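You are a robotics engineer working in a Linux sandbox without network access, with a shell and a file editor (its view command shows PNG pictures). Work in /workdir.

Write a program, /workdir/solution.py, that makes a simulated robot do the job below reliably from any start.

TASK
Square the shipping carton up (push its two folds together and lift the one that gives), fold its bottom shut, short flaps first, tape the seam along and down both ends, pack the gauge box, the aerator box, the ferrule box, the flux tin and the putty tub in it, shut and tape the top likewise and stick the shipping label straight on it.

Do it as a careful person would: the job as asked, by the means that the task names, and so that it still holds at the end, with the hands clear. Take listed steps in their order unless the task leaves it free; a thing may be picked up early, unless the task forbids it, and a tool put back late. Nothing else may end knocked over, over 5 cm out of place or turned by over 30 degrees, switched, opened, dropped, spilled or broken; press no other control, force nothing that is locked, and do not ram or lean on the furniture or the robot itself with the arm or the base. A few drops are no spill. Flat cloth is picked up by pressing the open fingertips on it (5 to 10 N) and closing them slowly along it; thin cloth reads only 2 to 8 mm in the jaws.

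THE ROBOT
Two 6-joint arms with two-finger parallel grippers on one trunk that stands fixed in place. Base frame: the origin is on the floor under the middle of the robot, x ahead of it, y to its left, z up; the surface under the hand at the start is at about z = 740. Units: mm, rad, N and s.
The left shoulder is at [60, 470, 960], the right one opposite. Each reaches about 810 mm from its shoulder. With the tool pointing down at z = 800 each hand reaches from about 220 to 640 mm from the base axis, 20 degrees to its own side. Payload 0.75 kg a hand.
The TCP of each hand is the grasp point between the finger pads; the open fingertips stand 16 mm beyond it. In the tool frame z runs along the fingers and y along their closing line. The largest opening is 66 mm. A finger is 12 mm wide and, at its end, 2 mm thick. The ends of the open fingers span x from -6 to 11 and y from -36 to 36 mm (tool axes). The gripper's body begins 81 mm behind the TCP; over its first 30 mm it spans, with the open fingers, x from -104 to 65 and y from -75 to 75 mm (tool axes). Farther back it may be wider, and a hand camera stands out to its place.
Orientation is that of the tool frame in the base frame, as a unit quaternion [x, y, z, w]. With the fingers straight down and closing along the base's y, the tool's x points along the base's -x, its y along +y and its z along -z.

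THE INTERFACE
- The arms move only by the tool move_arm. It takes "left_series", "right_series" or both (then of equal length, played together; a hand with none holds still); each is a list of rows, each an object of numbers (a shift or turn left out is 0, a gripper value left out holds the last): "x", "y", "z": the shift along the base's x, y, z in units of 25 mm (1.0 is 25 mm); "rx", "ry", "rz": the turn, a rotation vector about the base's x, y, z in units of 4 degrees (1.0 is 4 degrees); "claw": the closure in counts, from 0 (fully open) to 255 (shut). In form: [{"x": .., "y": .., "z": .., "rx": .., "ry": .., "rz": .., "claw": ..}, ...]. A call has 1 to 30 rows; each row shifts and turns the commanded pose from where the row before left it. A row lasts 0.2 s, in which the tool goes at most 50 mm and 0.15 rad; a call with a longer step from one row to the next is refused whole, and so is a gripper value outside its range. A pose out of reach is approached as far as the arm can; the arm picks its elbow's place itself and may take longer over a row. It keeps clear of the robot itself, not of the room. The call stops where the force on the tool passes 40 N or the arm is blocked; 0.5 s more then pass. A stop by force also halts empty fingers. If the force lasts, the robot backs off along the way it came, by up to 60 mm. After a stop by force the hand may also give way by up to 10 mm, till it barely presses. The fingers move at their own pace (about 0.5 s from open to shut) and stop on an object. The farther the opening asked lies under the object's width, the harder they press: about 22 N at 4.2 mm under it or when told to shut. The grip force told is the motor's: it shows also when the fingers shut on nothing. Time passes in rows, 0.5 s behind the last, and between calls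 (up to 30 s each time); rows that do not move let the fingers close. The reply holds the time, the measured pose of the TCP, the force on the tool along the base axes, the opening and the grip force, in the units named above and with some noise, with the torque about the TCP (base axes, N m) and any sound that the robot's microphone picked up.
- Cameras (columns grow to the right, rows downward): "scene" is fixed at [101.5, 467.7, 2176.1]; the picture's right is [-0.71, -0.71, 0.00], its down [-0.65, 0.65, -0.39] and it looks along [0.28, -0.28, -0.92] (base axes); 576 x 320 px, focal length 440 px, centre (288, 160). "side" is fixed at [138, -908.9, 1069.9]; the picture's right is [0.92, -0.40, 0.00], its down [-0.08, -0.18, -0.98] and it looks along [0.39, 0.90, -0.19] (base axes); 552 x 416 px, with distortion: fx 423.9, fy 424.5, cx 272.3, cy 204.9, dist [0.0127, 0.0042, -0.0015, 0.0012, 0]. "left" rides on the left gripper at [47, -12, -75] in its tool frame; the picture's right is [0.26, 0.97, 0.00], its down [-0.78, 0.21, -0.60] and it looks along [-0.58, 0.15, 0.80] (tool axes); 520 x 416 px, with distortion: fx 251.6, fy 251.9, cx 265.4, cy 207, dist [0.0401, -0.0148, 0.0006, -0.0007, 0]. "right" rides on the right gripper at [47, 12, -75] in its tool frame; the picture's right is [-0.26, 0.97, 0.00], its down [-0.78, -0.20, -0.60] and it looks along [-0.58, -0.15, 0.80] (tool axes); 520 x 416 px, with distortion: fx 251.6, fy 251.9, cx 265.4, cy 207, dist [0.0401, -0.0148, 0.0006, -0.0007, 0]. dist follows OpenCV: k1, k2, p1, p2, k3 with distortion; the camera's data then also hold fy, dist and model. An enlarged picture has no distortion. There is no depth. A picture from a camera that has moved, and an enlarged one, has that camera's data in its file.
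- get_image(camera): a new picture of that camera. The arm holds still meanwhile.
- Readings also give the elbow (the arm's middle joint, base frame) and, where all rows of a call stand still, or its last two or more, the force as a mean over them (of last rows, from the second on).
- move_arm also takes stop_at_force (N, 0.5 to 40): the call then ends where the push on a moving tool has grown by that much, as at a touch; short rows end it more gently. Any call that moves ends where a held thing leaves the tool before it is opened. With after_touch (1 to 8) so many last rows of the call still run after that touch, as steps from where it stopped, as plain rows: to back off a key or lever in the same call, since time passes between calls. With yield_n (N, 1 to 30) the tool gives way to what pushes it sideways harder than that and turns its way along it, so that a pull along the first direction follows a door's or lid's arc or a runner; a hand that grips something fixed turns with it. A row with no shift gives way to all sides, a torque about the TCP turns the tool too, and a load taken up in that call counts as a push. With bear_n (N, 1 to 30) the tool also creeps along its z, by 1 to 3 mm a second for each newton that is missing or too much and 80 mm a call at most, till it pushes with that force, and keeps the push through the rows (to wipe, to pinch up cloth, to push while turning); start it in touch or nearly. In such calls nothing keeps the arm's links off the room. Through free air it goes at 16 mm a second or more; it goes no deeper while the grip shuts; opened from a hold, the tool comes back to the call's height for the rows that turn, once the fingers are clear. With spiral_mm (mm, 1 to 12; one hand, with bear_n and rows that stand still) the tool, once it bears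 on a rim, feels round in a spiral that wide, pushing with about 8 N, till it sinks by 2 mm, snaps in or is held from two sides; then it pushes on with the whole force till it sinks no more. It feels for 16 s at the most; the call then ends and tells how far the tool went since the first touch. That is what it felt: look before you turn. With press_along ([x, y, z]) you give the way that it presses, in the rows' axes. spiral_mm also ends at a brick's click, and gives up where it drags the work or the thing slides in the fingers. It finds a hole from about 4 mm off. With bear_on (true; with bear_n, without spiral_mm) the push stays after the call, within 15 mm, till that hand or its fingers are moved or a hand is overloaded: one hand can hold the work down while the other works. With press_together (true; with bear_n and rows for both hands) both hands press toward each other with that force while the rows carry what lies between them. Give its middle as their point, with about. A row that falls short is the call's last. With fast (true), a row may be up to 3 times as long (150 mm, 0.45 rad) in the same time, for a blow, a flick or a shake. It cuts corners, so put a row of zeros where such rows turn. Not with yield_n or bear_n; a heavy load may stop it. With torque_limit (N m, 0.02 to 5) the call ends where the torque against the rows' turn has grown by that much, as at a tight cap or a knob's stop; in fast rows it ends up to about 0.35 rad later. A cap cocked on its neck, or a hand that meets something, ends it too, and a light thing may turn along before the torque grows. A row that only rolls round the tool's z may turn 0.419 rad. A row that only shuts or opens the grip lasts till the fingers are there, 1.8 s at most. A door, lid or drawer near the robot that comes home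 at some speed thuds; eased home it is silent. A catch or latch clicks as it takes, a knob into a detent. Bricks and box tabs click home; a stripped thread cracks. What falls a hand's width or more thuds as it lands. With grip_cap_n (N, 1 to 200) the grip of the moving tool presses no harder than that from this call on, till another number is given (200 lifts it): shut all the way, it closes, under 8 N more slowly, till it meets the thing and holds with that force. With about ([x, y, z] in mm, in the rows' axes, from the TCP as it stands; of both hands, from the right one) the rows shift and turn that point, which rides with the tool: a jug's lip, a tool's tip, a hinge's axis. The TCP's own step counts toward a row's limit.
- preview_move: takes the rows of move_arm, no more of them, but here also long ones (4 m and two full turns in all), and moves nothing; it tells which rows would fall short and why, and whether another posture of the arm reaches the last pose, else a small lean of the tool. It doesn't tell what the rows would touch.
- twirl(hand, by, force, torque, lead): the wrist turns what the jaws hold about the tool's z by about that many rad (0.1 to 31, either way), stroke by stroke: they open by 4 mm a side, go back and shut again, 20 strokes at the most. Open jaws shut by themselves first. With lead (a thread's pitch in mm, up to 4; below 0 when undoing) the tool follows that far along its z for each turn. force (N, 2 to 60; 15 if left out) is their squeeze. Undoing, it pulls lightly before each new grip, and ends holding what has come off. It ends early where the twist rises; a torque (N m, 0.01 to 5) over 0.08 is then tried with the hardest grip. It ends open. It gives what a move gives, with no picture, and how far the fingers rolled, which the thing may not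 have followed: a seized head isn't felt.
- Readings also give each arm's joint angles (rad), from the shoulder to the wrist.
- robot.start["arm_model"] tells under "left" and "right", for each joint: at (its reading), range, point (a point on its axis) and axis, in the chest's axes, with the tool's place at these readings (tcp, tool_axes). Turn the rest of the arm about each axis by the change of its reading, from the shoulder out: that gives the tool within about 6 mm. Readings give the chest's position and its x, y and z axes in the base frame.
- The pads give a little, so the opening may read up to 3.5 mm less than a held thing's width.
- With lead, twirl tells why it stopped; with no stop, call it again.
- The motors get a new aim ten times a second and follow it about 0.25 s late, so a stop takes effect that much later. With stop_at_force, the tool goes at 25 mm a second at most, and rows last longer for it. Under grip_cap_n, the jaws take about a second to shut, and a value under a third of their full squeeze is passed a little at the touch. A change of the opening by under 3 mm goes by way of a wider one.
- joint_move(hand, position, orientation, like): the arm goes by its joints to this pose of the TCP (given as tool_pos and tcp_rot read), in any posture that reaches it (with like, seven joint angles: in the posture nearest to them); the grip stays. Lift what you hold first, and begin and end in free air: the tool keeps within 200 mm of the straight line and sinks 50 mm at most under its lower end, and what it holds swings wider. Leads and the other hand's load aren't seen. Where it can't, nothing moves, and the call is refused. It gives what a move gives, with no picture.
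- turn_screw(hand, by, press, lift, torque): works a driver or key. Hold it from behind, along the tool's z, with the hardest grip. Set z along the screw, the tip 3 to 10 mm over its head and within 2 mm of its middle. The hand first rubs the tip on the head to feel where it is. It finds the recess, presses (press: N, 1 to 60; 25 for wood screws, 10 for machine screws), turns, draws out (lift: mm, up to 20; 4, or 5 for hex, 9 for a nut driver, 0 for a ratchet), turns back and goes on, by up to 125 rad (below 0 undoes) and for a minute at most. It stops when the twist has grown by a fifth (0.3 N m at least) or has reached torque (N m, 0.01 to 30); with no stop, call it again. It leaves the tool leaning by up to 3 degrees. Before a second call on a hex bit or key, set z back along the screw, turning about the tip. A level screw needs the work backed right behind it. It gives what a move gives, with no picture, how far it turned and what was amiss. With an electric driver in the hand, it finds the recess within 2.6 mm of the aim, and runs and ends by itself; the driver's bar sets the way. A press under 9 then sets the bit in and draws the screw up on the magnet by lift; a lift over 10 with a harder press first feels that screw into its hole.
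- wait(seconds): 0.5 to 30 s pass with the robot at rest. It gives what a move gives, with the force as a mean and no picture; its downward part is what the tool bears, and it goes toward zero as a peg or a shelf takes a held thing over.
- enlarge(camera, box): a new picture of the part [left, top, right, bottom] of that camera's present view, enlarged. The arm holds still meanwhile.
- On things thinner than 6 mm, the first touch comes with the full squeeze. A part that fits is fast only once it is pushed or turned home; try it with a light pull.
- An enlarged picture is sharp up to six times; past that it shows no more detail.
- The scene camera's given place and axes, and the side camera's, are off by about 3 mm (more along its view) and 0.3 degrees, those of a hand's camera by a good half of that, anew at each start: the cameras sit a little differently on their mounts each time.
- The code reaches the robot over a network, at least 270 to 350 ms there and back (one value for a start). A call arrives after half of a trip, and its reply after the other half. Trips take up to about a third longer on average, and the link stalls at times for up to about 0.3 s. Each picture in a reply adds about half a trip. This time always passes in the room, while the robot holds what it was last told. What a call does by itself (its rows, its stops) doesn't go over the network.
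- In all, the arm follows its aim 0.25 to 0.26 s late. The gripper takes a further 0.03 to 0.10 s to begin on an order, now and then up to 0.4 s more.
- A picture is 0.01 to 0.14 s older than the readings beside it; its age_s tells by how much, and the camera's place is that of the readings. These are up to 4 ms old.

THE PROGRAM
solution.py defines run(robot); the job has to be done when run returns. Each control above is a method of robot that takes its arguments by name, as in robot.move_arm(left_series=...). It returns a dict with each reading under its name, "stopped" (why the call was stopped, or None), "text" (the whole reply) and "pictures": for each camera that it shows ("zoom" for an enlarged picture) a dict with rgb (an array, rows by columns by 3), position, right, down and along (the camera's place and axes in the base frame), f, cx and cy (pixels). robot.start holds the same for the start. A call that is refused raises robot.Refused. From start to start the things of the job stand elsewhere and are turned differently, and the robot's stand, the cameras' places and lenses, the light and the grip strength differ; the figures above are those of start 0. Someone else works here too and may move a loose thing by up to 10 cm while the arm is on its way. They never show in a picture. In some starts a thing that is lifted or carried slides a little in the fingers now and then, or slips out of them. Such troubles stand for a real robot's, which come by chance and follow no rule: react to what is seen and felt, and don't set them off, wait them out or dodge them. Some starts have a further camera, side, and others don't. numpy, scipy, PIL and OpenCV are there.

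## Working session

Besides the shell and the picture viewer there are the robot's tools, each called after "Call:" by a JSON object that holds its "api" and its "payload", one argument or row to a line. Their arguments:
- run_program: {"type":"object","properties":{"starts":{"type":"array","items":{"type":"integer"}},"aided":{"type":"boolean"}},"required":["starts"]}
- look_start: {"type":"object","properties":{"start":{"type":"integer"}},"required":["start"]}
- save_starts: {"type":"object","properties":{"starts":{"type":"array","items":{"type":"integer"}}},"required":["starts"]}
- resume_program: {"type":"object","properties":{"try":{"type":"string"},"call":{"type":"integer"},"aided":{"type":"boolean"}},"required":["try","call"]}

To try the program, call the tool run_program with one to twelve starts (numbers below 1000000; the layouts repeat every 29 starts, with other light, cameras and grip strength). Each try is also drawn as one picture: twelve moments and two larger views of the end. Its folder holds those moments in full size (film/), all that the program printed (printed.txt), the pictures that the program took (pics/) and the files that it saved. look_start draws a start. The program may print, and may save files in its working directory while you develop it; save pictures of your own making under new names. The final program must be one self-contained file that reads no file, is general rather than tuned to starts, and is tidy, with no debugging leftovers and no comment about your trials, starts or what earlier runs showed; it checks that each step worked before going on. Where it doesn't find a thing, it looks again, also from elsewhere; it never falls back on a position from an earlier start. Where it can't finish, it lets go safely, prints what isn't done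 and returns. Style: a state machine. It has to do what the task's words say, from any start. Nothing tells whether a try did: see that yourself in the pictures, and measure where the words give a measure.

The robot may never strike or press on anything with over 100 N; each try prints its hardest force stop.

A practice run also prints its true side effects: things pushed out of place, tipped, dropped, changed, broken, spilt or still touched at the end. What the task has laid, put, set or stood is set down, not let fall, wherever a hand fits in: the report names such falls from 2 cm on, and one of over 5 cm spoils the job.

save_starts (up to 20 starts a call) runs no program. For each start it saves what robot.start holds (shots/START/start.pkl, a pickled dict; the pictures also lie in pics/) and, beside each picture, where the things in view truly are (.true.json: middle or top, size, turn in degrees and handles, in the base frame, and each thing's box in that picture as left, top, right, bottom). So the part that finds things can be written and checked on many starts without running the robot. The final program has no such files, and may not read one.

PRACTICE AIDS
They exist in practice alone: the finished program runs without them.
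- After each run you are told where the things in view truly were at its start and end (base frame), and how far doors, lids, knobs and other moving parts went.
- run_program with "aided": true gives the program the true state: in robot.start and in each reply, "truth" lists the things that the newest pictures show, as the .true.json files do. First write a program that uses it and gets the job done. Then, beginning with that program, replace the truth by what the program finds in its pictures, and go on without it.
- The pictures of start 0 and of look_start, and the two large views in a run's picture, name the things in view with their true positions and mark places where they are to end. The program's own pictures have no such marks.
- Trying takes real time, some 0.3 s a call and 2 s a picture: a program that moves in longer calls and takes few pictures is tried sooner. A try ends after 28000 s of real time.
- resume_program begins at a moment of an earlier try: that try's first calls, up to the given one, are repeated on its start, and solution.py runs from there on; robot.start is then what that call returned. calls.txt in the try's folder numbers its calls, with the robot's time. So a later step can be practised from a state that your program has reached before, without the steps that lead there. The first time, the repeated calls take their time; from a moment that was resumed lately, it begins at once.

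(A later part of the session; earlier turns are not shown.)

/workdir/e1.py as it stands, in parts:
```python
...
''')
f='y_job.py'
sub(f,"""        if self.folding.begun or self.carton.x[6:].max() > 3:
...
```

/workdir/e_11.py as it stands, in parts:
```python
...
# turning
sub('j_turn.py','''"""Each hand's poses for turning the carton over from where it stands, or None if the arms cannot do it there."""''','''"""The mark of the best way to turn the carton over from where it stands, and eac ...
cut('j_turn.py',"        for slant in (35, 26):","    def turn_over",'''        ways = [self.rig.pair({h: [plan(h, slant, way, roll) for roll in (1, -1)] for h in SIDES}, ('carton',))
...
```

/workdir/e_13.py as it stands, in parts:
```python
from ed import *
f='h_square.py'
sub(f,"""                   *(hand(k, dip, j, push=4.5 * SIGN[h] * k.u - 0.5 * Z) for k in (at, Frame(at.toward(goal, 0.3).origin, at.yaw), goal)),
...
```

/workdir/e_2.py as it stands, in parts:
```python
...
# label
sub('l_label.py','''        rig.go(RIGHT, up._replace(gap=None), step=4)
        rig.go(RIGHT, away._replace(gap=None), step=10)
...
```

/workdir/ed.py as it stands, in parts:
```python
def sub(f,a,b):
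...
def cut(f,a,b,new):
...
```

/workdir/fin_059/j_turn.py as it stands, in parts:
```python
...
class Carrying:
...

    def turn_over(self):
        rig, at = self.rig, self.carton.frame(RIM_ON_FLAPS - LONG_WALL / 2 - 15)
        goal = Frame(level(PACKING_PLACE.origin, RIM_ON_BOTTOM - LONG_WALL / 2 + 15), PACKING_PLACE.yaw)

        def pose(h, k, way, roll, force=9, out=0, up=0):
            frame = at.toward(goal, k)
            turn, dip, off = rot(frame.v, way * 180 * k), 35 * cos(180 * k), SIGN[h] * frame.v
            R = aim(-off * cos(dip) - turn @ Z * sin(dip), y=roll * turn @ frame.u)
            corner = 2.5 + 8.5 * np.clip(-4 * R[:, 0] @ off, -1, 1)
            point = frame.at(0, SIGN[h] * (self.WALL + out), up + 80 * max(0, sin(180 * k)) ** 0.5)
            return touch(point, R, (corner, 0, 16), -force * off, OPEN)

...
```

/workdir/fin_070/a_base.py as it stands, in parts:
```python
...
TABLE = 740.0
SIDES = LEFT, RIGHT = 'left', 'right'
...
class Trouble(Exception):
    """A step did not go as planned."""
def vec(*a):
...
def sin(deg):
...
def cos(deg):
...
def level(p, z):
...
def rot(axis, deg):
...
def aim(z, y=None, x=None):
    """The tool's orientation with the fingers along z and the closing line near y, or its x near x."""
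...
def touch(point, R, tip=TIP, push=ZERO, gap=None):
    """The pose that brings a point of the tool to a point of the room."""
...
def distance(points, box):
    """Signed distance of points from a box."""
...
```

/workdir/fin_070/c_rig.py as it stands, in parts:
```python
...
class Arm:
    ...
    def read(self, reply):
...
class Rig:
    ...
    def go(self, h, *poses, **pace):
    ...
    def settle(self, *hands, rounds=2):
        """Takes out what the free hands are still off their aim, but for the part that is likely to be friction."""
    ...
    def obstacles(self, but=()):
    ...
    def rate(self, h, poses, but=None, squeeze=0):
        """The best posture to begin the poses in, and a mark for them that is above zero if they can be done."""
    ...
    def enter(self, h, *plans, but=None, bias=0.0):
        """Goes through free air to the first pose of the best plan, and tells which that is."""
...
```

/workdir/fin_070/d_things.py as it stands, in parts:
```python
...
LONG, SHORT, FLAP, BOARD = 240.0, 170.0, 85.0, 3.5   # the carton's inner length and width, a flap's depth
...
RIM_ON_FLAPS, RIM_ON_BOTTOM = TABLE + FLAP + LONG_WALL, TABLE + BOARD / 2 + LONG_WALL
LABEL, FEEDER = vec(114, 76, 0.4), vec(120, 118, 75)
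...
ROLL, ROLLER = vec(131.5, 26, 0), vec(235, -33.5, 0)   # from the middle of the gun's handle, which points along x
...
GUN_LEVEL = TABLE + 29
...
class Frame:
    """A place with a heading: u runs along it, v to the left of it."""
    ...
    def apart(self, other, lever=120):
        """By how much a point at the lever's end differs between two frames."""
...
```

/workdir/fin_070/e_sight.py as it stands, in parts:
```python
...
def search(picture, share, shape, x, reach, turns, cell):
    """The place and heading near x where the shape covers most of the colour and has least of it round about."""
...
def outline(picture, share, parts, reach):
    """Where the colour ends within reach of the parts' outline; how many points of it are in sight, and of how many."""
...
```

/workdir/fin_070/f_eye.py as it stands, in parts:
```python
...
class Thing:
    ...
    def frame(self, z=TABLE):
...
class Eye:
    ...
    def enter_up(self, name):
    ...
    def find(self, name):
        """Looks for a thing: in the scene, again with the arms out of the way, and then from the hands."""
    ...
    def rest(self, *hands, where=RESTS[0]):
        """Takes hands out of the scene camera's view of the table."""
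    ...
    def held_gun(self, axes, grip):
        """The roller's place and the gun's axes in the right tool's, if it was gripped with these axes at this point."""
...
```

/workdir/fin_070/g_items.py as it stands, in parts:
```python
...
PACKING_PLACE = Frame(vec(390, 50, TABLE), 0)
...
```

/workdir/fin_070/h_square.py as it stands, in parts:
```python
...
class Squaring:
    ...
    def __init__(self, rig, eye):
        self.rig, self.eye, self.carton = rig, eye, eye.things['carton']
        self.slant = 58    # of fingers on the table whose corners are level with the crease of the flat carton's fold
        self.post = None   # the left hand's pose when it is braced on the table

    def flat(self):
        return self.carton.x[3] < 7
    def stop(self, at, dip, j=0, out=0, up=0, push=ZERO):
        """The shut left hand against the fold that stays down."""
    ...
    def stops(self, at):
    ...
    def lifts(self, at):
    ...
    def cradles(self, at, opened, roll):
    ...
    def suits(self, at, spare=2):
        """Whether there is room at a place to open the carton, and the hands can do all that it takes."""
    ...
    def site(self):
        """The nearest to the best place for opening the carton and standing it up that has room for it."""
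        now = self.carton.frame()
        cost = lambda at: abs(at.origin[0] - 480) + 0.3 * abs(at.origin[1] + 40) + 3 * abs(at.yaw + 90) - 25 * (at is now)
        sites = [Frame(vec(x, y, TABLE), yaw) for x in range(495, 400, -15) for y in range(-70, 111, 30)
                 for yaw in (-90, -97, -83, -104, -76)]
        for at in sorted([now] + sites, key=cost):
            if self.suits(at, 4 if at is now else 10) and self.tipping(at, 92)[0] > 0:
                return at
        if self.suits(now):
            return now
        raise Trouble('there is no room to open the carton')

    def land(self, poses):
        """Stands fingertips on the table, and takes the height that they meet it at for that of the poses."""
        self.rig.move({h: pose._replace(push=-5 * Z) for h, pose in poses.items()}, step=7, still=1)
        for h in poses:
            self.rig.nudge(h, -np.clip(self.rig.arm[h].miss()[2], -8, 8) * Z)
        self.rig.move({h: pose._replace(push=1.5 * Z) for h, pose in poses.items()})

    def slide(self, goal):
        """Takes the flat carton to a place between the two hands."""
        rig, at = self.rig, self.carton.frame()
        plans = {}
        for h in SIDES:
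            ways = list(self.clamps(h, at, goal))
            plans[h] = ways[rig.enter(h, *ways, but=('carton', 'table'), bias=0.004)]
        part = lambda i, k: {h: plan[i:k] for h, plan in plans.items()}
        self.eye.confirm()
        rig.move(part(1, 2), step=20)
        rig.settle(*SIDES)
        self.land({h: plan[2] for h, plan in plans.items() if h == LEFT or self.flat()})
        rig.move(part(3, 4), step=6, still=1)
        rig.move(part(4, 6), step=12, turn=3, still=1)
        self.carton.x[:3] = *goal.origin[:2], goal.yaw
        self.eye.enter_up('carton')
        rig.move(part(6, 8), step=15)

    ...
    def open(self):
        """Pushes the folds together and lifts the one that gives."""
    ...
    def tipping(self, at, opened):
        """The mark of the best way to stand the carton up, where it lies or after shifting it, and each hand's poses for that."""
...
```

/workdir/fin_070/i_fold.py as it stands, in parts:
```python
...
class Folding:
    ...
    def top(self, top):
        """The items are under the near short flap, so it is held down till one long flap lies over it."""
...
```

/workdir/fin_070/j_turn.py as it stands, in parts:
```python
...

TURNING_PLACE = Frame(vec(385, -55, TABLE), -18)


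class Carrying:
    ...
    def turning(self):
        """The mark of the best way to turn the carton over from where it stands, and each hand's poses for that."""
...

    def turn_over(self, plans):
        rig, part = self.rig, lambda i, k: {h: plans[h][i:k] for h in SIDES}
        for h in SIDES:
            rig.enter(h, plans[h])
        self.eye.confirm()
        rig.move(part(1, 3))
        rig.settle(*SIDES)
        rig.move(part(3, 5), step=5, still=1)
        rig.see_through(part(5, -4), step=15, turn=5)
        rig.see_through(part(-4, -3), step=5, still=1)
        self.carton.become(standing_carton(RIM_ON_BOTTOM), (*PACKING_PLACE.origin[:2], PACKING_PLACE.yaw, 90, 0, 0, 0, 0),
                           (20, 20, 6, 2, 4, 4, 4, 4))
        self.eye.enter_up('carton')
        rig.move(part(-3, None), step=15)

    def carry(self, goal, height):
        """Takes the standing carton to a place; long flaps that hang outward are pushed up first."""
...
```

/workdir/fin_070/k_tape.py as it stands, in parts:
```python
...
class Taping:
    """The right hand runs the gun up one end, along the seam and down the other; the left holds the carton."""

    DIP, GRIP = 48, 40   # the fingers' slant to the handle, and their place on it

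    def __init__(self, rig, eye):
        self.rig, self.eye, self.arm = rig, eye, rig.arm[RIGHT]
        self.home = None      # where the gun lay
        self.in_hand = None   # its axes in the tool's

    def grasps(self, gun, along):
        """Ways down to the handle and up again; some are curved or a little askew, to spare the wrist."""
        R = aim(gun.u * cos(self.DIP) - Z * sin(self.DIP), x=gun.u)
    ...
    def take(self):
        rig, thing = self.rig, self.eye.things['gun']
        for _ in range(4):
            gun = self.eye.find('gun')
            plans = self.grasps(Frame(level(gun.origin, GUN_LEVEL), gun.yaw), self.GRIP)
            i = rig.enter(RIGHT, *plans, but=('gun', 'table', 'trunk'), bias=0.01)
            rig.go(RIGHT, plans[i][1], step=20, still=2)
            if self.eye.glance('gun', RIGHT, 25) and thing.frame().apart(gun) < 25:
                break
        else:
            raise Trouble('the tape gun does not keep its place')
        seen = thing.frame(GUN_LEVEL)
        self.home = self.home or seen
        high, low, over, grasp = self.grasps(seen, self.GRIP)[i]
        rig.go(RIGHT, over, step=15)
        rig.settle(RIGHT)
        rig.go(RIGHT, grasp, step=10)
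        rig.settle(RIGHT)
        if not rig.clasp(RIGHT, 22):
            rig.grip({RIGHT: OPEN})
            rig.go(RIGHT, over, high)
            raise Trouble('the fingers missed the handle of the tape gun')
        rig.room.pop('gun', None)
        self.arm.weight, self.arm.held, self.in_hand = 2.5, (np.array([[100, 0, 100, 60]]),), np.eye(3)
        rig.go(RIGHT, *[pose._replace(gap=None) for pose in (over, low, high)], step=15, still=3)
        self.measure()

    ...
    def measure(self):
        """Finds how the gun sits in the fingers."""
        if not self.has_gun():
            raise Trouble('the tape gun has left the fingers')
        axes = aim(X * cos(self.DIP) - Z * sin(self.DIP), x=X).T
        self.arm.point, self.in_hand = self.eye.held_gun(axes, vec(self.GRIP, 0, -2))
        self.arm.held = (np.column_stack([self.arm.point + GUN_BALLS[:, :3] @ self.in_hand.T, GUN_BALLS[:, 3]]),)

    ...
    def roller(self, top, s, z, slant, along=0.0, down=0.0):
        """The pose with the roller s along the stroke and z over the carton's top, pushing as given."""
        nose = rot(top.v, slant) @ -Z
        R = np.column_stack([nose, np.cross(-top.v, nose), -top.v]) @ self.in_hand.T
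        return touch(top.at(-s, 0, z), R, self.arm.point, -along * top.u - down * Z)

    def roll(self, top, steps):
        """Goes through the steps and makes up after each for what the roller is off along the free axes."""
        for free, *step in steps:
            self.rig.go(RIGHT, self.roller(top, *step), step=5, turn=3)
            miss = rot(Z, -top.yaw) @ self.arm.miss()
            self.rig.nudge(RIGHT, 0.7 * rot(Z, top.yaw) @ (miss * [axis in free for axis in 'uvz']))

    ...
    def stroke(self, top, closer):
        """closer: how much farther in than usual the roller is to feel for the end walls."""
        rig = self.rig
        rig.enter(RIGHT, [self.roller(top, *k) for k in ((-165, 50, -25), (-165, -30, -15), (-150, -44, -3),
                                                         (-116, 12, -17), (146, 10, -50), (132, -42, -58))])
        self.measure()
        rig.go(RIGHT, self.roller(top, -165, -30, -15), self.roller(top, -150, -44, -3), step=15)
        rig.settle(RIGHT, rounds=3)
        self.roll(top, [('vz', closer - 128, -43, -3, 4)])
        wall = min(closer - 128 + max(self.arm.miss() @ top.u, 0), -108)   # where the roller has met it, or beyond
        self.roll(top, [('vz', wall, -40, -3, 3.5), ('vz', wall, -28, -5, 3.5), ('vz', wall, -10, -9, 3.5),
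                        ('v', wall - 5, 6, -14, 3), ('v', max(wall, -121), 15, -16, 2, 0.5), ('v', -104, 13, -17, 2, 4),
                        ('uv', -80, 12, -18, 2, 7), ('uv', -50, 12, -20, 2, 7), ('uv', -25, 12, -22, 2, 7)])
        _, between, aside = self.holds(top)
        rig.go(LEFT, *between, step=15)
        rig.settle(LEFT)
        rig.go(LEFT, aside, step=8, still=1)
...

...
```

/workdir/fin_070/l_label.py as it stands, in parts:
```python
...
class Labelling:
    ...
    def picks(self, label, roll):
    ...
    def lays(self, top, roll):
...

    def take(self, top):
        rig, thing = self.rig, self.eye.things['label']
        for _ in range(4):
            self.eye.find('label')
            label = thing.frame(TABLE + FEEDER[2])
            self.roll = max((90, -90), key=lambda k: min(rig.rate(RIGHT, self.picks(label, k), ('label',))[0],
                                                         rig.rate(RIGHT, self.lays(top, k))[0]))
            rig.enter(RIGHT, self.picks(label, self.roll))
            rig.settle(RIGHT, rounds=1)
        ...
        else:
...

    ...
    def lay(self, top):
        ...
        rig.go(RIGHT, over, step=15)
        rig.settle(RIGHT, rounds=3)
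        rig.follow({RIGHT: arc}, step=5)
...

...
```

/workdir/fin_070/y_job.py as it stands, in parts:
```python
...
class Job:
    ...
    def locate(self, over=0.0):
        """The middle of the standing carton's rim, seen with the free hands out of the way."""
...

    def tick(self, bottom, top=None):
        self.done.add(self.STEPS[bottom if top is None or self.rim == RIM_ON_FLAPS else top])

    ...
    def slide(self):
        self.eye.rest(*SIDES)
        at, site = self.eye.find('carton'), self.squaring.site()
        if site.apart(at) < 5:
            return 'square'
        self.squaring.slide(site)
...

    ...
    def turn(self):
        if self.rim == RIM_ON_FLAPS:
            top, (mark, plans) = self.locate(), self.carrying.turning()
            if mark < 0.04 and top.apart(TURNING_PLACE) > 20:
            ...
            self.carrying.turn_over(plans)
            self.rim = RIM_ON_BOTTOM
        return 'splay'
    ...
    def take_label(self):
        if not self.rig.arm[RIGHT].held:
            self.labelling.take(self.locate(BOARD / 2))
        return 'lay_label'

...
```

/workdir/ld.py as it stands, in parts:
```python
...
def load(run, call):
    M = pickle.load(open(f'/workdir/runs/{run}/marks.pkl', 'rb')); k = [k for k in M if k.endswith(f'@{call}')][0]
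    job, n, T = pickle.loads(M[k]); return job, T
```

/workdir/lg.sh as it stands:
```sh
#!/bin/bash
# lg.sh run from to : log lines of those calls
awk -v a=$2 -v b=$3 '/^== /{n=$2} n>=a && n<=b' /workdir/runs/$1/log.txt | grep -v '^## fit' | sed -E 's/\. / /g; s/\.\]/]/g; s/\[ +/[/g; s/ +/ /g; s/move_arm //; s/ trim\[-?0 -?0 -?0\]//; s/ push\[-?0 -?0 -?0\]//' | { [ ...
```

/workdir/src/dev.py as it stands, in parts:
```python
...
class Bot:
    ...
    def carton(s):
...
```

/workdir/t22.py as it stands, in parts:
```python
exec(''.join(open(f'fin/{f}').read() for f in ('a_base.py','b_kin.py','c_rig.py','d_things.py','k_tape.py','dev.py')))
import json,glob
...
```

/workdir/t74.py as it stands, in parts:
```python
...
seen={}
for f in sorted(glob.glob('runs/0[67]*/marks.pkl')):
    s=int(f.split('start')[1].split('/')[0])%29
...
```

```bash
cd /workdir && grep "MARK slide" runs/070_start161/log.txt | head -3; cat > t75.py <<'E'
exec(open('ld.py').read())
job,T=load('070_start161',158); rig=job.rig; self=job.squaring
print({k:v.x.round().tolist() for k,v in job.eye.things.items()})
for c in ((480,50,-104),(485,49,-101),(480,50,-101),(485,50,-104),(465,50,-104),(465,80,-97),(450,80,-90),(425,86,-90),(450,50,-97),(465,110,-90)):
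    at=Frame(vec(*c[:2],TABLE),c[2])
    mark = lambda h, plan: round(self.rig.rate(h, plan, ('carton', 'table'))[0],3)
    rim = at.origin + np.array([[i, j, 8] for i in range(-125, 301, 25) for j in (-137, -68, 0, 68, 137)]) @ rot(Z, at.yaw).T
    print(c,round(min(distance(rim, box).min() for box in self.rig.obstacles(('carton', 'table', 'trunk')))),mark(LEFT, [*self.stops(at), self.stop(at, 50, out=10)]),mark(RIGHT, self.lifts(at)),[mark(RIGHT, self.cradles(at, self.AJAR, roll)) for roll in (1, -1)],round(self.tipping(at,92)[0],3))
E
python3 t75.py; ./lg.sh 070_start161 143 160 | cut -c1-250
```

```text
## MARK slide@127
## MARK slide@143
## MARK slide@158
{'carton': [480.0, 50.0, -104.0, 2.0], 'signboard': [712.0, 40.0, 1.0], 'gun': [353.0, -421.0, 10.0], 'label': [644.0, -272.0, 0.0], 'gauge box': [422.0, 313.0, 37.0, 0.0], 'aerator box': [535.0, 458.0, 135.0, 0.0], 'ferrule box': [340.0, 392.0, 90.0, 0.0], 'flux tin': [340.0, 488.0, 90.0, 0.0], 'putty tub': [412.0, 440.0, 90.0, 0.0]}
(480, 50, -104) 45 0.104 0.195 [np.float64(0.098), np.float64(0.265)] 0.142
(485, 49, -101) 36 0.105 -0.135 [np.float64(0.109), np.float64(0.231)] 0.237
(480, 50, -101) 41 0.106 -0.053 [np.float64(0.11), np.float64(0.248)] 0.237
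(485, 50, -104) 47 0.101 0.185 [np.float64(0.098), np.float64(0.246)] 0.13
(465, 50, -104) 45 0.106 0.196 [np.float64(0.099), np.float64(0.282)] 0.18
(465, 80, -97) 42 -0.088 -0.053 [np.float64(0.054), np.float64(0.061)] 0.124
(450, 80, -90) 23 -0.222 -0.122 [np.float64(0.068), np.float64(0.09)] 0.172
(425, 86, -90) 48 -0.223 -0.022 [np.float64(0.118), np.float64(0.23)] 0.156
(450, 50, -97) 54 -0.017 0.004 [np.float64(0.126), np.float64(0.283)] 0.14
(465, 110, -90) 24 -0.182 0.287 [np.float64(-0.269), np.float64(-0.184)] 0.12

143 wait t304.5 |## MARK slide@143
144 17 l t308.8 | l p[211 401 984] miss[-0 -2 -0] r0 F[3 -3 3] w0.0
145 12 r t312.1 | r p[214 -399 985] miss[-1 1 1] r0 F[2 2 2] w66.0
146 enlarge scene |## spot carton True [484.4 51 -101.1 2.2] true [485.0, 49.0, 742.0] -101.0 lw=2 
147 17 l t317.3 | l p[413 194 831] miss[0 -0 1] r0 F[-7 4 1] w0.0
148 13 r t320.8 | r p[382 -234 832] miss[-1 -1 2] r0 F[-4 -3 1] w66.0
149 enlarge scene
150 5 lr t323.3 | l p[418 196 753] miss[0 1 1] r0 F[1 -2 2] w0.0 | r p[380 -238 750] miss[1 -1 4] r0 F[0 2 3] w66.0
151 2 r t324.6 | r p[380 -240 750] miss[2 0 4] r1 trim[1 -1 2] F[4 3 -4] w66.0
152 2 r t325.9 | r p[381 -241 753] miss[1 1 0] r1 trim[2 -0 5] F[0 -0 -5] w66.0
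153 4 lr t327.6 | l p[416 199 740] miss[2 -2 2] r0 F[-1 -1 8] push[0 0 -5] w0.0 | r p[381 -241 743] miss[1 2 -1] r1 trim[2 -0 5] F[-7 -4 12] push[0 0 -5] w65.5
154 1 lr t328.7 | l p[416 199 740] miss[3 -2 2] r0 trim[0 0 -2] F[-3 2 8] push[0 0 2] w0.0 | r p[383 -241 743] miss[-1 1 -1] r0 trim[2 -0 6] F[-2 -1 -2] push[0 0 2] w66.0
155 4 lr t330.4 | l p[412 183 741] miss[5 6 3] r1 trim[0 0 -2] F[-7 8 3] push[-1 -4 -0] w0.0 | r p[387 -226 747] miss[-4 -4 -5] r0 trim[2 -0 6] F[-4 -6 3] push[1 4 -0] w66.0
156 4 lr t332.0 | l p[413 183 741] miss[6 8 3] r1 trim[0 0 -2] F[-7 7 2] push[-1 -4 -0] w0.0 | r p[366 -223 746] miss[-1 -3 -4] r0 trim[2 -0 6] F[4 1 -5] push[1 4 -0] w66.0
157 8 lr t334.6 | l p[424 201 828] miss[-2 -0 4] r1 trim[0 0 -2] F[2 -1 -4] w0.0 | r p[367 -236 837] miss[-5 0 -5] r0 trim[2 -0 6] F[1 1 -5] w66.0 |## slide > slide cpu1m174 12:04 [480, 50, -104, 2] lw=2 [[485.0, 47.0, 742.0], -101.0, 0]
158 wait t336.0 |## MARK slide@158
159 17 l t340.2 | l p[211 401 983] miss[-0 -1 0] r1 F[4 -3 2] w0.0
160 12 r t343.5 | r p[215 -398 985] miss[-1 1 2] r0 F[3 4 2] w66.0
```

```bash
cd /workdir && cat > e_14.py <<'E'
from ed import *
f='h_square.py'
sub(f,"        self.post = None   # the left hand's pose when it is braced on the table\n","        self.post = None   # the left hand's pose when it is braced on the table\n        self.tried = []    # places that the flat carton has been taken to\n")
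cut(f,"        cost = lambda at: abs(at.origin[0] - 480)","    def land",'''        sites = [Frame(vec(x, y, TABLE), yaw) for x in range(495, 400, -15) for y in range(-70, 111, 30)
                 for yaw in (-90, -97, -83, -104, -76)]

        def cost(at):
            return (abs(at.origin[0] - 480) + 0.3 * abs(at.origin[1] + 40) + 3 * abs(at.yaw + 90)
                    + (-25 * (1 + len(self.tried)) if at is now else 40 * sum(at.apart(other) < 1 for other in self.tried)))

        def good(at):
            nearby = (Frame(at.origin + 5 * k * X, at.yaw + 3 * k) for k in (-1, 1))
            return self.suits(now, 4) if at is now else self.suits(at, 10) and all(map(self.suits, nearby))

        for fits in (good, self.suits):
            for at in sorted([now] + sites, key=cost):
                if fits(at) and self.tipping(at, 92)[0] > 0:
                    return at
        if self.suits(now, -4):
            return now
        raise Trouble('there is no room to open the carton')

''')
sub(f,"        rig, at = self.rig, self.carton.frame()\n        plans = {}\n","        rig, at, plans = self.rig, self.carton.frame(), {}\n        self.tried.append(goal)\n")

f='j_turn.py'
sub(f,"TURNING_PLACE = Frame(vec(385, -55, TABLE), -18)\n","# Where the carton is taken when the arms have no good way at it where it stands.\nSPARE_PLACES = (Frame(vec(378, -55, TABLE), -21), Frame(vec(378, -20, TABLE), -18), PACKING_PLACE)\n")
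open('fin/'+f,'a').write('''
    def make_way(self, mark, rim):
        """Takes the carton to a spare place if the next step has a poor mark where it stands; tells whether it did."""
        here = self.carton.frame()

        def worth(at):
            self.carton.x[:3] = *at.origin[:2], at.yaw
            self.eye.enter_up('carton')
            return min(mark(self.carton.frame(rim + BOARD / 2)), 0.08) + 0.04 * (at is here)

        best = here if worth(here) > 0.08 else max((*SPARE_PLACES, here), key=worth)
        if best.apart(here) > 12:
            self.carry(best, rim - 40)
        return best.apart(here) > 12
''')

f='k_tape.py'
sub(f,'''    DIP, GRIP = 48, 40   # the fingers' slant to the handle, and their place on it
''','''    DIP, GRIP = 48, vec(40, 0, -2)                     # the fingers' slant to the handle, and their place on it
    AXES = aim(X * cos(DIP) - Z * sin(DIP), x=X).T     # the gun's axes in the tool's, as it is gripped
''')
sub(f,"self.grasps(Frame(level(gun.origin, GUN_LEVEL), gun.yaw), self.GRIP)","self.grasps(Frame(level(gun.origin, GUN_LEVEL), gun.yaw), self.GRIP[0])")
sub(f,"self.grasps(seen, self.GRIP)","self.grasps(seen, self.GRIP[0])")
sub(f,'''        axes = aim(X * cos(self.DIP) - Z * sin(self.DIP), x=X).T
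        self.arm.point, self.in_hand = self.eye.held_gun(axes, vec(self.GRIP, 0, -2))
''','''        self.arm.point, self.in_hand = self.eye.held_gun(self.AXES, self.GRIP)
''')
cut(f,"        nose = rot(top.v, slant)","    def roll(",'''        drooping = self.AXES @ rot(Y, 7)
        point, axes = (drooping @ (ROLLER - self.GRIP), drooping) if self.in_hand is None else (self.arm.point, self.in_hand)
        nose = rot(top.v, slant) @ -Z
        R = np.column_stack([nose, np.cross(-top.v, nose), -top.v]) @ axes.T
        return touch(top.at(-s, 0, z), R, point, -along * top.u - down * Z)

    def course(self, top):
        """The stroke in outline."""
        return [self.roller(top, *k) for k in ((-165, 50, -25), (-165, -30, -15), (-150, -44, -3),
                                               (-116, 12, -17), (146, 10, -50), (132, -42, -58))]

    def mark(self, top):
        return self.rig.rate(RIGHT, self.course(top))[0]

''')
cut(f,"        rig.enter(RIGHT, [self.roller(top, *k)","        rig.settle(RIGHT, rounds=3)",'''        rig.enter(RIGHT, self.course(top))
        self.measure()
        rig.go(RIGHT, *self.course(top)[1:3], step=15)
''')

f='l_label.py'
sub(f,'''    def take(self, top):
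''','''    def mark(self, top, *rolls):
        """How well the hand can take the label, past the carton, and lay it."""
        label, others = self.eye.things['label'].frame(TABLE + FEEDER[2]), set(self.rig.room) - {'carton'}
        return max(min(self.rig.rate(RIGHT, self.picks(label, k), ('label',) if rolls else others)[0],
                       self.rig.rate(RIGHT, self.lays(top, k))[0]) for k in rolls or (90, -90))

    def take(self, top):
''')
cut(f,"            self.roll = max((90, -90)","            rig.enter(RIGHT, self.picks(label, self.roll))","            self.roll = max((90, -90), key=lambda roll: self.mark(top, roll))\n")

f='y_job.py'
cut(f,"            top, (mark, plans)","            self.rim = RIM_ON_BOTTOM",'''            if self.make_way(lambda top: self.carrying.turning()[0]):
                return 'turn'
            self.carrying.turn_over()
''')
sub('j_turn.py','''    def turn_over(self, plans):
        rig, part = self.rig, lambda i, k: {h: plans[h][i:k] for h in SIDES}
''','''    def turn_over(self):
        rig, plans = self.rig, self.turning()[1]
        part = lambda i, k: {h: plans[h][i:k] for h in SIDES}
''')
sub(f,'''            self.eye.rest(*SIDES)
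            self.taping.take()
        return 'tape'
''','''            if self.make_way(self.taping.mark):
                return 'take_gun'
            self.taping.take()
        return 'tape'
''')
sub(f,'''            self.labelling.take(self.locate(BOARD / 2))
''','''            self.eye.find('label')
            if self.make_way(self.labelling.mark):
                return 'take_label'
            self.labelling.take(self.carton.frame(self.rim + BOARD / 2))
''')
sub(f,'''    def tick(self''','''    def make_way(self, mark):
        self.locate()
        return self.carrying.make_way(mark, self.rim)

    def tick(self''')
E
python3 e_14.py; cat > t76.py <<'E'
exec(open('ld.py').read())
import glob,time
done=set()
for f in sorted(glob.glob('runs/0[67]*/marks.pkl'))[::-1]:
    s=int(f.split('start')[1].split('/')[0])%29
    m=re.search(r'MARK slide@(\d+)',open(f.replace('marks.pkl','log.txt')).read())
    if s in done or not m or s%2!=int(sys.argv[1]): continue
    try: job,T=load(f.split('/')[1],m[1])
    except Exception as e: continue
    done.add(s); job.squaring.tried=[]; t=time.time()
    try: at=job.squaring.site(); print(s,f.split('/')[1],job.carton.x[:3].round(),at.origin[:2].round(),round(at.yaw),round(time.time()-t,1))
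    except Trouble as e: print(s,e)
E
python3 t76.py 0 > /tmp/a.txt & python3 t76.py 1 > /tmp/b.txt; wait; sort -n /tmp/a.txt /tmp/b.txt
```

```text
0 069_start145 [377. 122. -83.] [480. -10.] -97 0.3
1 070_start175 [ 436. -145.  -62.] [480. -40.] -90 0.2
2 068_start118 [ 435. -109.  -66.] [480. -40.] -90 0.2
3 068_start119 [ 456.   64. -105.] [456.  64.] -105 0.6
4 070_start178 [440. -18. -98.] [480.  20.] -90 0.2
5 069_start150 [384.  -1. -82.] [480. -10.] -90 0.2
6 069_start122 [423.  84. -90.] [423.  84.] -90 0.3
7 068_start123 [473.  37. -90.] [473.  37.] -90 0.2
8 070_start182 [ 477.  -66. -101.] [480. -10.] -90 0.2
9 069_start154 [410. -93. -96.] [480. -40.] -90 0.2
10 069_start155 [422. -21. -90.] [480. -10.] -90 0.2
11 069_start156 [ 464.  -52. -119.] [480. -10.] -90 0.2
12 070_start186 [390. -58. -64.] [480. -40.] -90 0.2
13 070_start158 [405.  27. -78.] [465.  50.] -90 0.3
14 070_start159 [ 442.  -32. -107.] [465. -10.] -104 0.3
15 070_start160 [498.  -9. -87.] [480. -10.] -90 0.2
16 070_start161 [425.  87. -90.] [465.  50.] -104 0.6
17 068_start133 [477.  79. -95.] [450.  80.] -90 0.3
18 069_start134 [461.   5. -96.] [480. -10.] -90 0.2
19 070_start164 [ 410. -108.  -72.] [480. -40.] -90 0.2
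20 068_start136 [449. -79. -82.] [480. -10.] -90 0.2
21 070_start166 [441. -52. -99.] [480. -10.] -90 0.2
22 070_start167 [423. 106. -87.] [465.  50.] -104 0.7
23 070_start168 [357.  90. -89.] [465.  20.] -104 0.5
24 068_start140 [ 473. -118.  -90.] [ 473. -118.] -90 0.2
25 068_start141 [449. -10. -92.] [480. -10.] -90 0.2
26 069_start142 [451.  26. -84.] [450. -10.] -90 0.2
27 068_start114 [476.  93. -90.] [465.  50.] -97 0.4
28 068_start115 [454.  73. -83.] [465.  50.] -104 0.5
```

```bash
cd /workdir && ls fin && wc -l fin/*.py && cat mk2.sh mk3.sh && cat dry2.py
```

```text
a_base.py
b_kin.py
c_rig.py
d_things.py
dev.py
e_sight.py
f_eye.py
g_items.py
h_square.py
i_fold.py
j_turn.py
k_tape.py
l_label.py
y_job.py
z_run.py
   132 fin/a_base.py
   109 fin/b_kin.py
   344 fin/c_rig.py
   111 fin/d_things.py
    97 fin/dev.py
   193 fin/e_sight.py
   269 fin/f_eye.py
   286 fin/g_items.py
   340 fin/h_square.py
   151 fin/i_fold.py
   104 fin/j_turn.py
   159 fin/k_tape.py
    97 fin/l_label.py
   237 fin/y_job.py
     4 fin/z_run.py
  2633 total
#!/bin/bash
cd /workdir; cat fin/[a-y]_*.py fin/dev.py "$@" > solution.py; python3 -m py_compile solution.py
#!/bin/bash
# the clean build
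cd /workdir; cat fin/[a-z]_*.py > solution.py; python3 -m py_compile solution.py
"""Kinematic dry run of the job on a layout: python3 dry2.py start [-v]"""
from vl import *
import types,traceback
def dry(S,verbose=False):
    st=pickle.load(open(f'shots/{S}/start.pkl','rb')); T=truth(S); LOG={}; now=['']
    class Rob:
        start=st; Refused=KeyError; t=0; n=0
        def __init__(s): s.r=dict(st,stopped=None,text=''); s.pose={h:Pose(np.array(st[h+'_tool_pos']),Rotation.from_quat(st[h+'_tcp_rot']).as_matrix()) for h in SIDES}; s.q={h:np.array(st[h+'_joint angles'])[[0,1,3,4,5,6]] for h in SIDES}
        def put(s,h,pose,q=None):
            s.pose[h]=pose; q=posture_near(h,pose,s.q[h] if q is None else q); sw=np.abs(q-s.q[h]).max(); s.q[h]=q
            s.r[h+'_tool_pos']=pose.p; s.r[h+'_tcp_rot']=Rotation.from_matrix(pose.R).as_quat(); s.r[h+'_joint angles']=np.insert(q,2,0)
            L=LOG.setdefault(now[0],{}); upd=lambda k,v:L.__setitem__(k,min(L.get(k,999),v))
            upd('lim'+h[0],min((q-Q_MIN).min(),(Q_MAX-q).min(),q[2]-.35)); upd('swing'+h[0],.6-sw); a=job.rig.arm[h]; b=arm_balls(h,q,a.gap,a.held)
            upd('arms',clearance(b,[],arm_balls(OTHER[h],s.q[OTHER[h]],job.rig.arm[OTHER[h]].gap,job.rig.arm[OTHER[h]].held)))
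            for n,boxes in job.rig.room.items():
                if n not in('lane','carton') and not(n in ITEMS and now[0] in('clear','pack')): upd(h[0]+':'+n[:5],clearance(b[6:] if n in('table','gun','label') else b,boxes))
        def move_arm(s,**k):
            s.n+=1; s.t+=.9
            for i in range(len(next(iter(k.values())))):
                s.t+=.2
                for h in SIDES:
                    if h+'_series' in k:
                        w=k[h+'_series'][i]; s.put(h,Pose(s.pose[h].p+25*vec(*[w.get(a,0) for a in 'xyz']),spin(np.radians([4*w.get('r'+a,0) for a in 'xyz']))@s.pose[h].R))
            return dict(s.r)
        def joint_move(s,hand,position,orientation,like): print('JUMP',now[0]); s.put(hand,Pose(np.array(position),Rotation.from_quat(orientation).as_matrix()),np.array(like)[[0,1,3,4,5,6]]); return dict(s.r)
        def wait(s,seconds): s.t+=seconds; return dict(s.r)
    Arm.command=lambda self,pose:(setattr(self,'q',posture_near(self.side,pose,self.q)),Pose(pose.p,pose.R))[1]
    rob=Rob(); job=Job(rob); eye=job.eye; Rig.holds=lambda *a:True; Rig.nudge=lambda *a:None
    P=Picture(st['pictures']['scene']); P.develop(*eye.table[SCENE]); sb=eye.things['signboard']; sb.x=eye.match(P,sb,250,sb.turns).x
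    for n,t in eye.things.items():
        k=T.get({'carton':'shipping carton','label':'shipping label'}.get(n,n))
        if k: t.x[:3]=*k['centre'][:2],wrap(k['yaw']+90,180) if n=='label' else k['yaw']
        elif n=='gun':
            f=eye.match(P,t,200,[10]); t.x[:]=f.x if f else {1:(405,-574,10),14:(405,-524,10)}.get(S,(405,-524,10))
        elif n in ITEMS: print('no',n)
        t.found=True; eye.enter_up(n)
    eye.calibrate=lambda h:None; eye.confirm=lambda:None
    eye.look=lambda *a:None; eye.spot=lambda n,*a:(eye.enter_up(n),True)[1]; eye.adjust=lambda *a:None
    def held(axes,grip): R=axes@rot(Y,12); return R@(ROLLER-grip+vec(8,0,0)),R
    eye.held_gun=held; job.taping.covered=lambda *a:np.ones(20); job.taping.has_gun=lambda:job.taping.in_hand is not None; _g=eye.glance; eye.glance=lambda n,c,r,*a:(False if n=='label' and r==20 else _g(n,c,r,*a)); eye.look=lambda *a:1; moved=[]; _f=job.packing.fetch; job.packing.fetch=lambda n:(_f(n),moved.append(n[:2]+str(job.packing.place(n).origin[:2].round().astype(int).tolist())))
    state='survey'; seq=[]; out=[]; _t=job.rig.travel
    def travel(h,q,gap=None):
        if q[4]<0: out.append('neg'+h[0]+now[0])
        _t(h,q,gap)
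    job.rig.travel=travel
    try:
        for _ in range(70):
            now[0]=state+('2' if job.rim==RIM_ON_BOTTOM and state in('fold','tape','inspect') else '')
            if state=='square' and job.carton.x[3]<8: out.append('site%s'%job.carton.x[:3].round().astype(int).tolist())
            seq.append(state[:6]+str(int(rob.t))); state=getattr(job,state)()
            if not state: break
    except Trouble as e: out.append(f'TROUBLE {now[0]}: {e}')
    except Exception: traceback.print_exc()
    out=[o for o in out if o not in("neglsquare","negrturn","negrcarry")]; LOG={s:{k:v for k,v in L.items() if not(k[:3]=="swi" and abs(v+.1)<.01) and not(s=="take_label" and k=="r:label")} for s,L in LOG.items()}
    bad=[f"{s}({' '.join(f'{k}={v:.2f}' if k[:3] in('lim','swi') else f'{k}={v:.0f}' for k,v in L.items() if v<(0 if k[:3] in('lim','swi') else 3) and not(k[2:]=='table' and s in('clear','take_gun','stow_gun','pack')))})" for s,L in LOG.items()]
    print(S,f't{rob.t:.0f}',*moved,*out,'|',*[b for b in bad if '()' not in b],flush=True)
    if '-v' in sys.argv: print(*seq)
    return job
if __name__=='__main__':
    for S in sys.argv[1:]: S.isdigit() and dry(int(S))
```

```bash
cd /workdir && cat fin/y_job.py fin/z_run.py
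```

```text
# ---------------------------------------------------------------- the job

class Job:
    """Each state looks at how things stand, does its part and names the next state."""

    STEPS = ('squaring the carton up', 'folding its bottom', 'taping its bottom', 'packing the five items',
             'folding its top', 'taping its top', 'sticking the label on')
    VISITS = {'clear': 10, 'slide': 9, 'square': 10, 'pack': 20, 'fold': 9, 'carry': 8, 'take_gun': 10, 'tape': 8, 'stow_gun': 10, 'inspect': 8}

    def __init__(self, robot):
        self.rig = rig = Rig(robot)
        self.eye = eye = Eye(rig)
        self.carton = eye.things['carton']
        self.packing, self.squaring, self.folding = Packing(rig, eye), Squaring(rig, eye), Folding(rig, eye)
        self.carrying, self.taping, self.labelling = Carrying(rig, eye), Taping(rig, eye), Labelling(rig, eye)
        self.rim, self.calibrated = RIM_ON_FLAPS, set()
        self.done, self.strokes = set(), 0

    def locate(self, over=0.0):
        """The middle of the standing carton's rim, seen with the free hands out of the way."""
        self.eye.rest(*(h for h in SIDES if not self.rig.arm[h].held))
        self.eye.find('carton')
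        return self.carton.frame(self.rim + over)

    def make_way(self, mark):
        self.locate()
        return self.carrying.make_way(mark, self.rim)

    def tick(self, bottom, top=None):
        self.done.add(self.STEPS[bottom if top is None or self.rim == RIM_ON_FLAPS else top])

    def survey(self):
        rig, eye = self.rig, self.eye
        rig.room['unseen'] = [upright((600, 0, TABLE), 0, (700, 1300, 200))]
        eye.rest(*SIDES)
        del rig.room['unseen']
        for names, middle, reach in ((('carton', 'signboard', 'gun', 'label'), (500, 0), 700), (ITEMS, (480, 200), 330)):
            picture = eye.look(SCENE, np.array([[*middle, TABLE]]), reach)
            for name in names:
                eye.spot(name, picture, 330)
        for name, thing in eye.things.items():
            if thing.found:
                eye.glance(name, SCENE, 30)
        return 'calibrate'

    def calibrate(self):
        for h in SIDES:
            if h not in self.calibrated:
                self.eye.calibrate(h)
                self.calibrated.add(h)
        for name, thing in self.eye.things.items():
            if not thing.found:
                self.eye.find(name)
        return 'clear'

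    def clear(self):
        self.eye.find('carton')
        self.packing.clear(self.squaring.lane())
        return 'slide'

    def slide(self):
        self.eye.rest(*SIDES)
        at, site = self.eye.find('carton'), self.squaring.site()
        if site.apart(at) < 5:
            return 'square'
        self.squaring.slide(site)
        return 'slide'

    def square(self):
        at = self.eye.find('carton')
        if self.carton.x[3] < 50 and not self.squaring.suits(at, -4):
            return 'clear'
        if self.squaring.flat():
            self.squaring.open()
        elif self.carton.x[3] < 80:
            self.squaring.bend()
        else:
            return 'stand'
        return 'square'

    def stand(self):
        if self.carton.shape is lying_carton:
            self.eye.find('carton')
            self.squaring.stand()
        return 'place'

    def place(self):
        try:
            at = self.locate()
        except Trouble:
            self.squaring.expect(STANDING_PLACE, 88)
            return 'square'
        if at.apart(FOLDING_PLACE) < 25:
            self.tick(0)
            return 'fold'
        self.squaring.place()
        return 'place'

    def fold(self):
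        top = self.locate()
        if top.apart(FOLDING_PLACE) > 45:
            return 'place' if self.rim == RIM_ON_FLAPS and not self.folding.begun else 'carry'
        if not self.folding.covered and (self.folding.begun or self.carton.x[6:].max() > 3):
            self.folding.splay(top, 30 + 1.5 * min(max(*self.carton.x[6:], 0), 25))
            top = self.locate()
        if self.folding.covered:
            self.folding.both_longs(top)
        elif self.rim == RIM_ON_FLAPS:
            self.folding.bottom(top, self.locate)
        else:
            self.folding.top(top)
        self.tick(1, 4)
        self.strokes = 0
        return 'take_gun'

    def take_gun(self):
        if not self.taping.has_gun():
            if self.make_way(self.taping.mark):
                return 'take_gun'
            self.taping.take()
        return 'tape'

    def tape(self):
        if not self.taping.has_gun():
            return 'take_gun'
        top = self.locate(BOARD / 2)
        self.taping.measure()
        self.taping.hold(top)
        self.strokes += 1
        self.taping.stroke(top, 5 * ((self.strokes - 1) % 3))
        return 'stow_gun'

    def stow_gun(self):
        if not self.taping.has_gun():
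            self.taping.take()
        self.taping.put_back()
        return 'inspect'

    def inspect(self):
        self.folding.expect(0, 90, 90, 90, 90)
        share, ends = self.taping.inspect(self.locate(BOARD / 2))
        if share > 0.85 and min(ends, default=40) >= 30:
            self.tick(2, 5)
        elif self.strokes < 4:
            return 'take_gun'
        return 'turn' if self.rim == RIM_ON_FLAPS else 'take_label'

    def turn(self):
        if self.rim == RIM_ON_FLAPS:
            if self.make_way(lambda top: self.carrying.turning()[0]):
                return 'turn'
            self.carrying.turn_over()
            self.rim = RIM_ON_BOTTOM
        return 'splay'

    def splay(self):
        top = self.locate()
        if top.apart(PACKING_PLACE) > 45:
            self.carrying.carry(PACKING_PLACE, self.rim - 40)
        elif self.carton.x[6:].max() > -40:
            self.folding.splay(top, 98)
        else:
            return 'pack'
        return 'splay'

    def pack(self):
        if len(self.packing.packed) == len(ITEMS):
            self.tick(3)
            return 'carry'
        self.packing.pack(self.packing.next_item())
        return 'pack'

    def carry(self):
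        if self.locate().apart(FOLDING_PLACE) < 30:
            return 'fold'
        self.carrying.carry(FOLDING_PLACE, self.rim - 40)
        return 'carry'

    def take_label(self):
        if not self.rig.arm[RIGHT].held:
            self.eye.find('label')
            if self.make_way(self.labelling.mark):
                return 'take_label'
            self.labelling.take(self.carton.frame(self.rim + BOARD / 2))
        return 'lay_label'

    def lay_label(self):
        if self.rig.arm[RIGHT].held:
            self.labelling.lay(self.locate(BOARD / 2))
        return 'rub_label'

    def rub_label(self):
        self.labelling.rub(self.carton.frame(self.rim + BOARD / 2))
        askew = self.labelling.askew(self.locate(BOARD / 2))
        if askew is not None and abs(askew) < 8:
            self.tick(6)
        return None

    def attempt(self, action):
        """What an action gives; or, where it runs into trouble, that trouble."""
        try:
            return action()
        except (Trouble, self.rig.robot.Refused) as trouble:
            return Trouble(trouble)

    def recover(self):
        """Writes off what has left the fingers and draws the hands back."""
        self.taping.has_gun()
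        for h in SIDES:
            self.packing.has(h)
        self.rig.back_off()

    def withdraw(self):
        """Sets down whatever the hands still hold and takes them clear."""
        self.attempt(self.packing.empty_hands)
        if self.taping.has_gun():
            self.attempt(self.taping.put_back)
        elif self.rig.arm[RIGHT].held and RIGHT not in self.packing.holding:
            self.attempt(self.labelling.put_back)
        self.attempt(lambda: self.eye.rest(*SIDES))

    def run(self, state='survey'):
        visits = Counter()
        while state and visits[state] < self.VISITS.get(state, 6):
            visits[state] += 1
            outcome = self.attempt(getattr(self, state))
            if isinstance(outcome, Trouble):
                print(f'{state}: {outcome}')
                self.attempt(self.recover)
            else:
                state = outcome
        self.withdraw()
        for step in self.STEPS:
            if step not in self.done:
                print('Not done:', step)


def run(robot):
    Job(robot).run()
```

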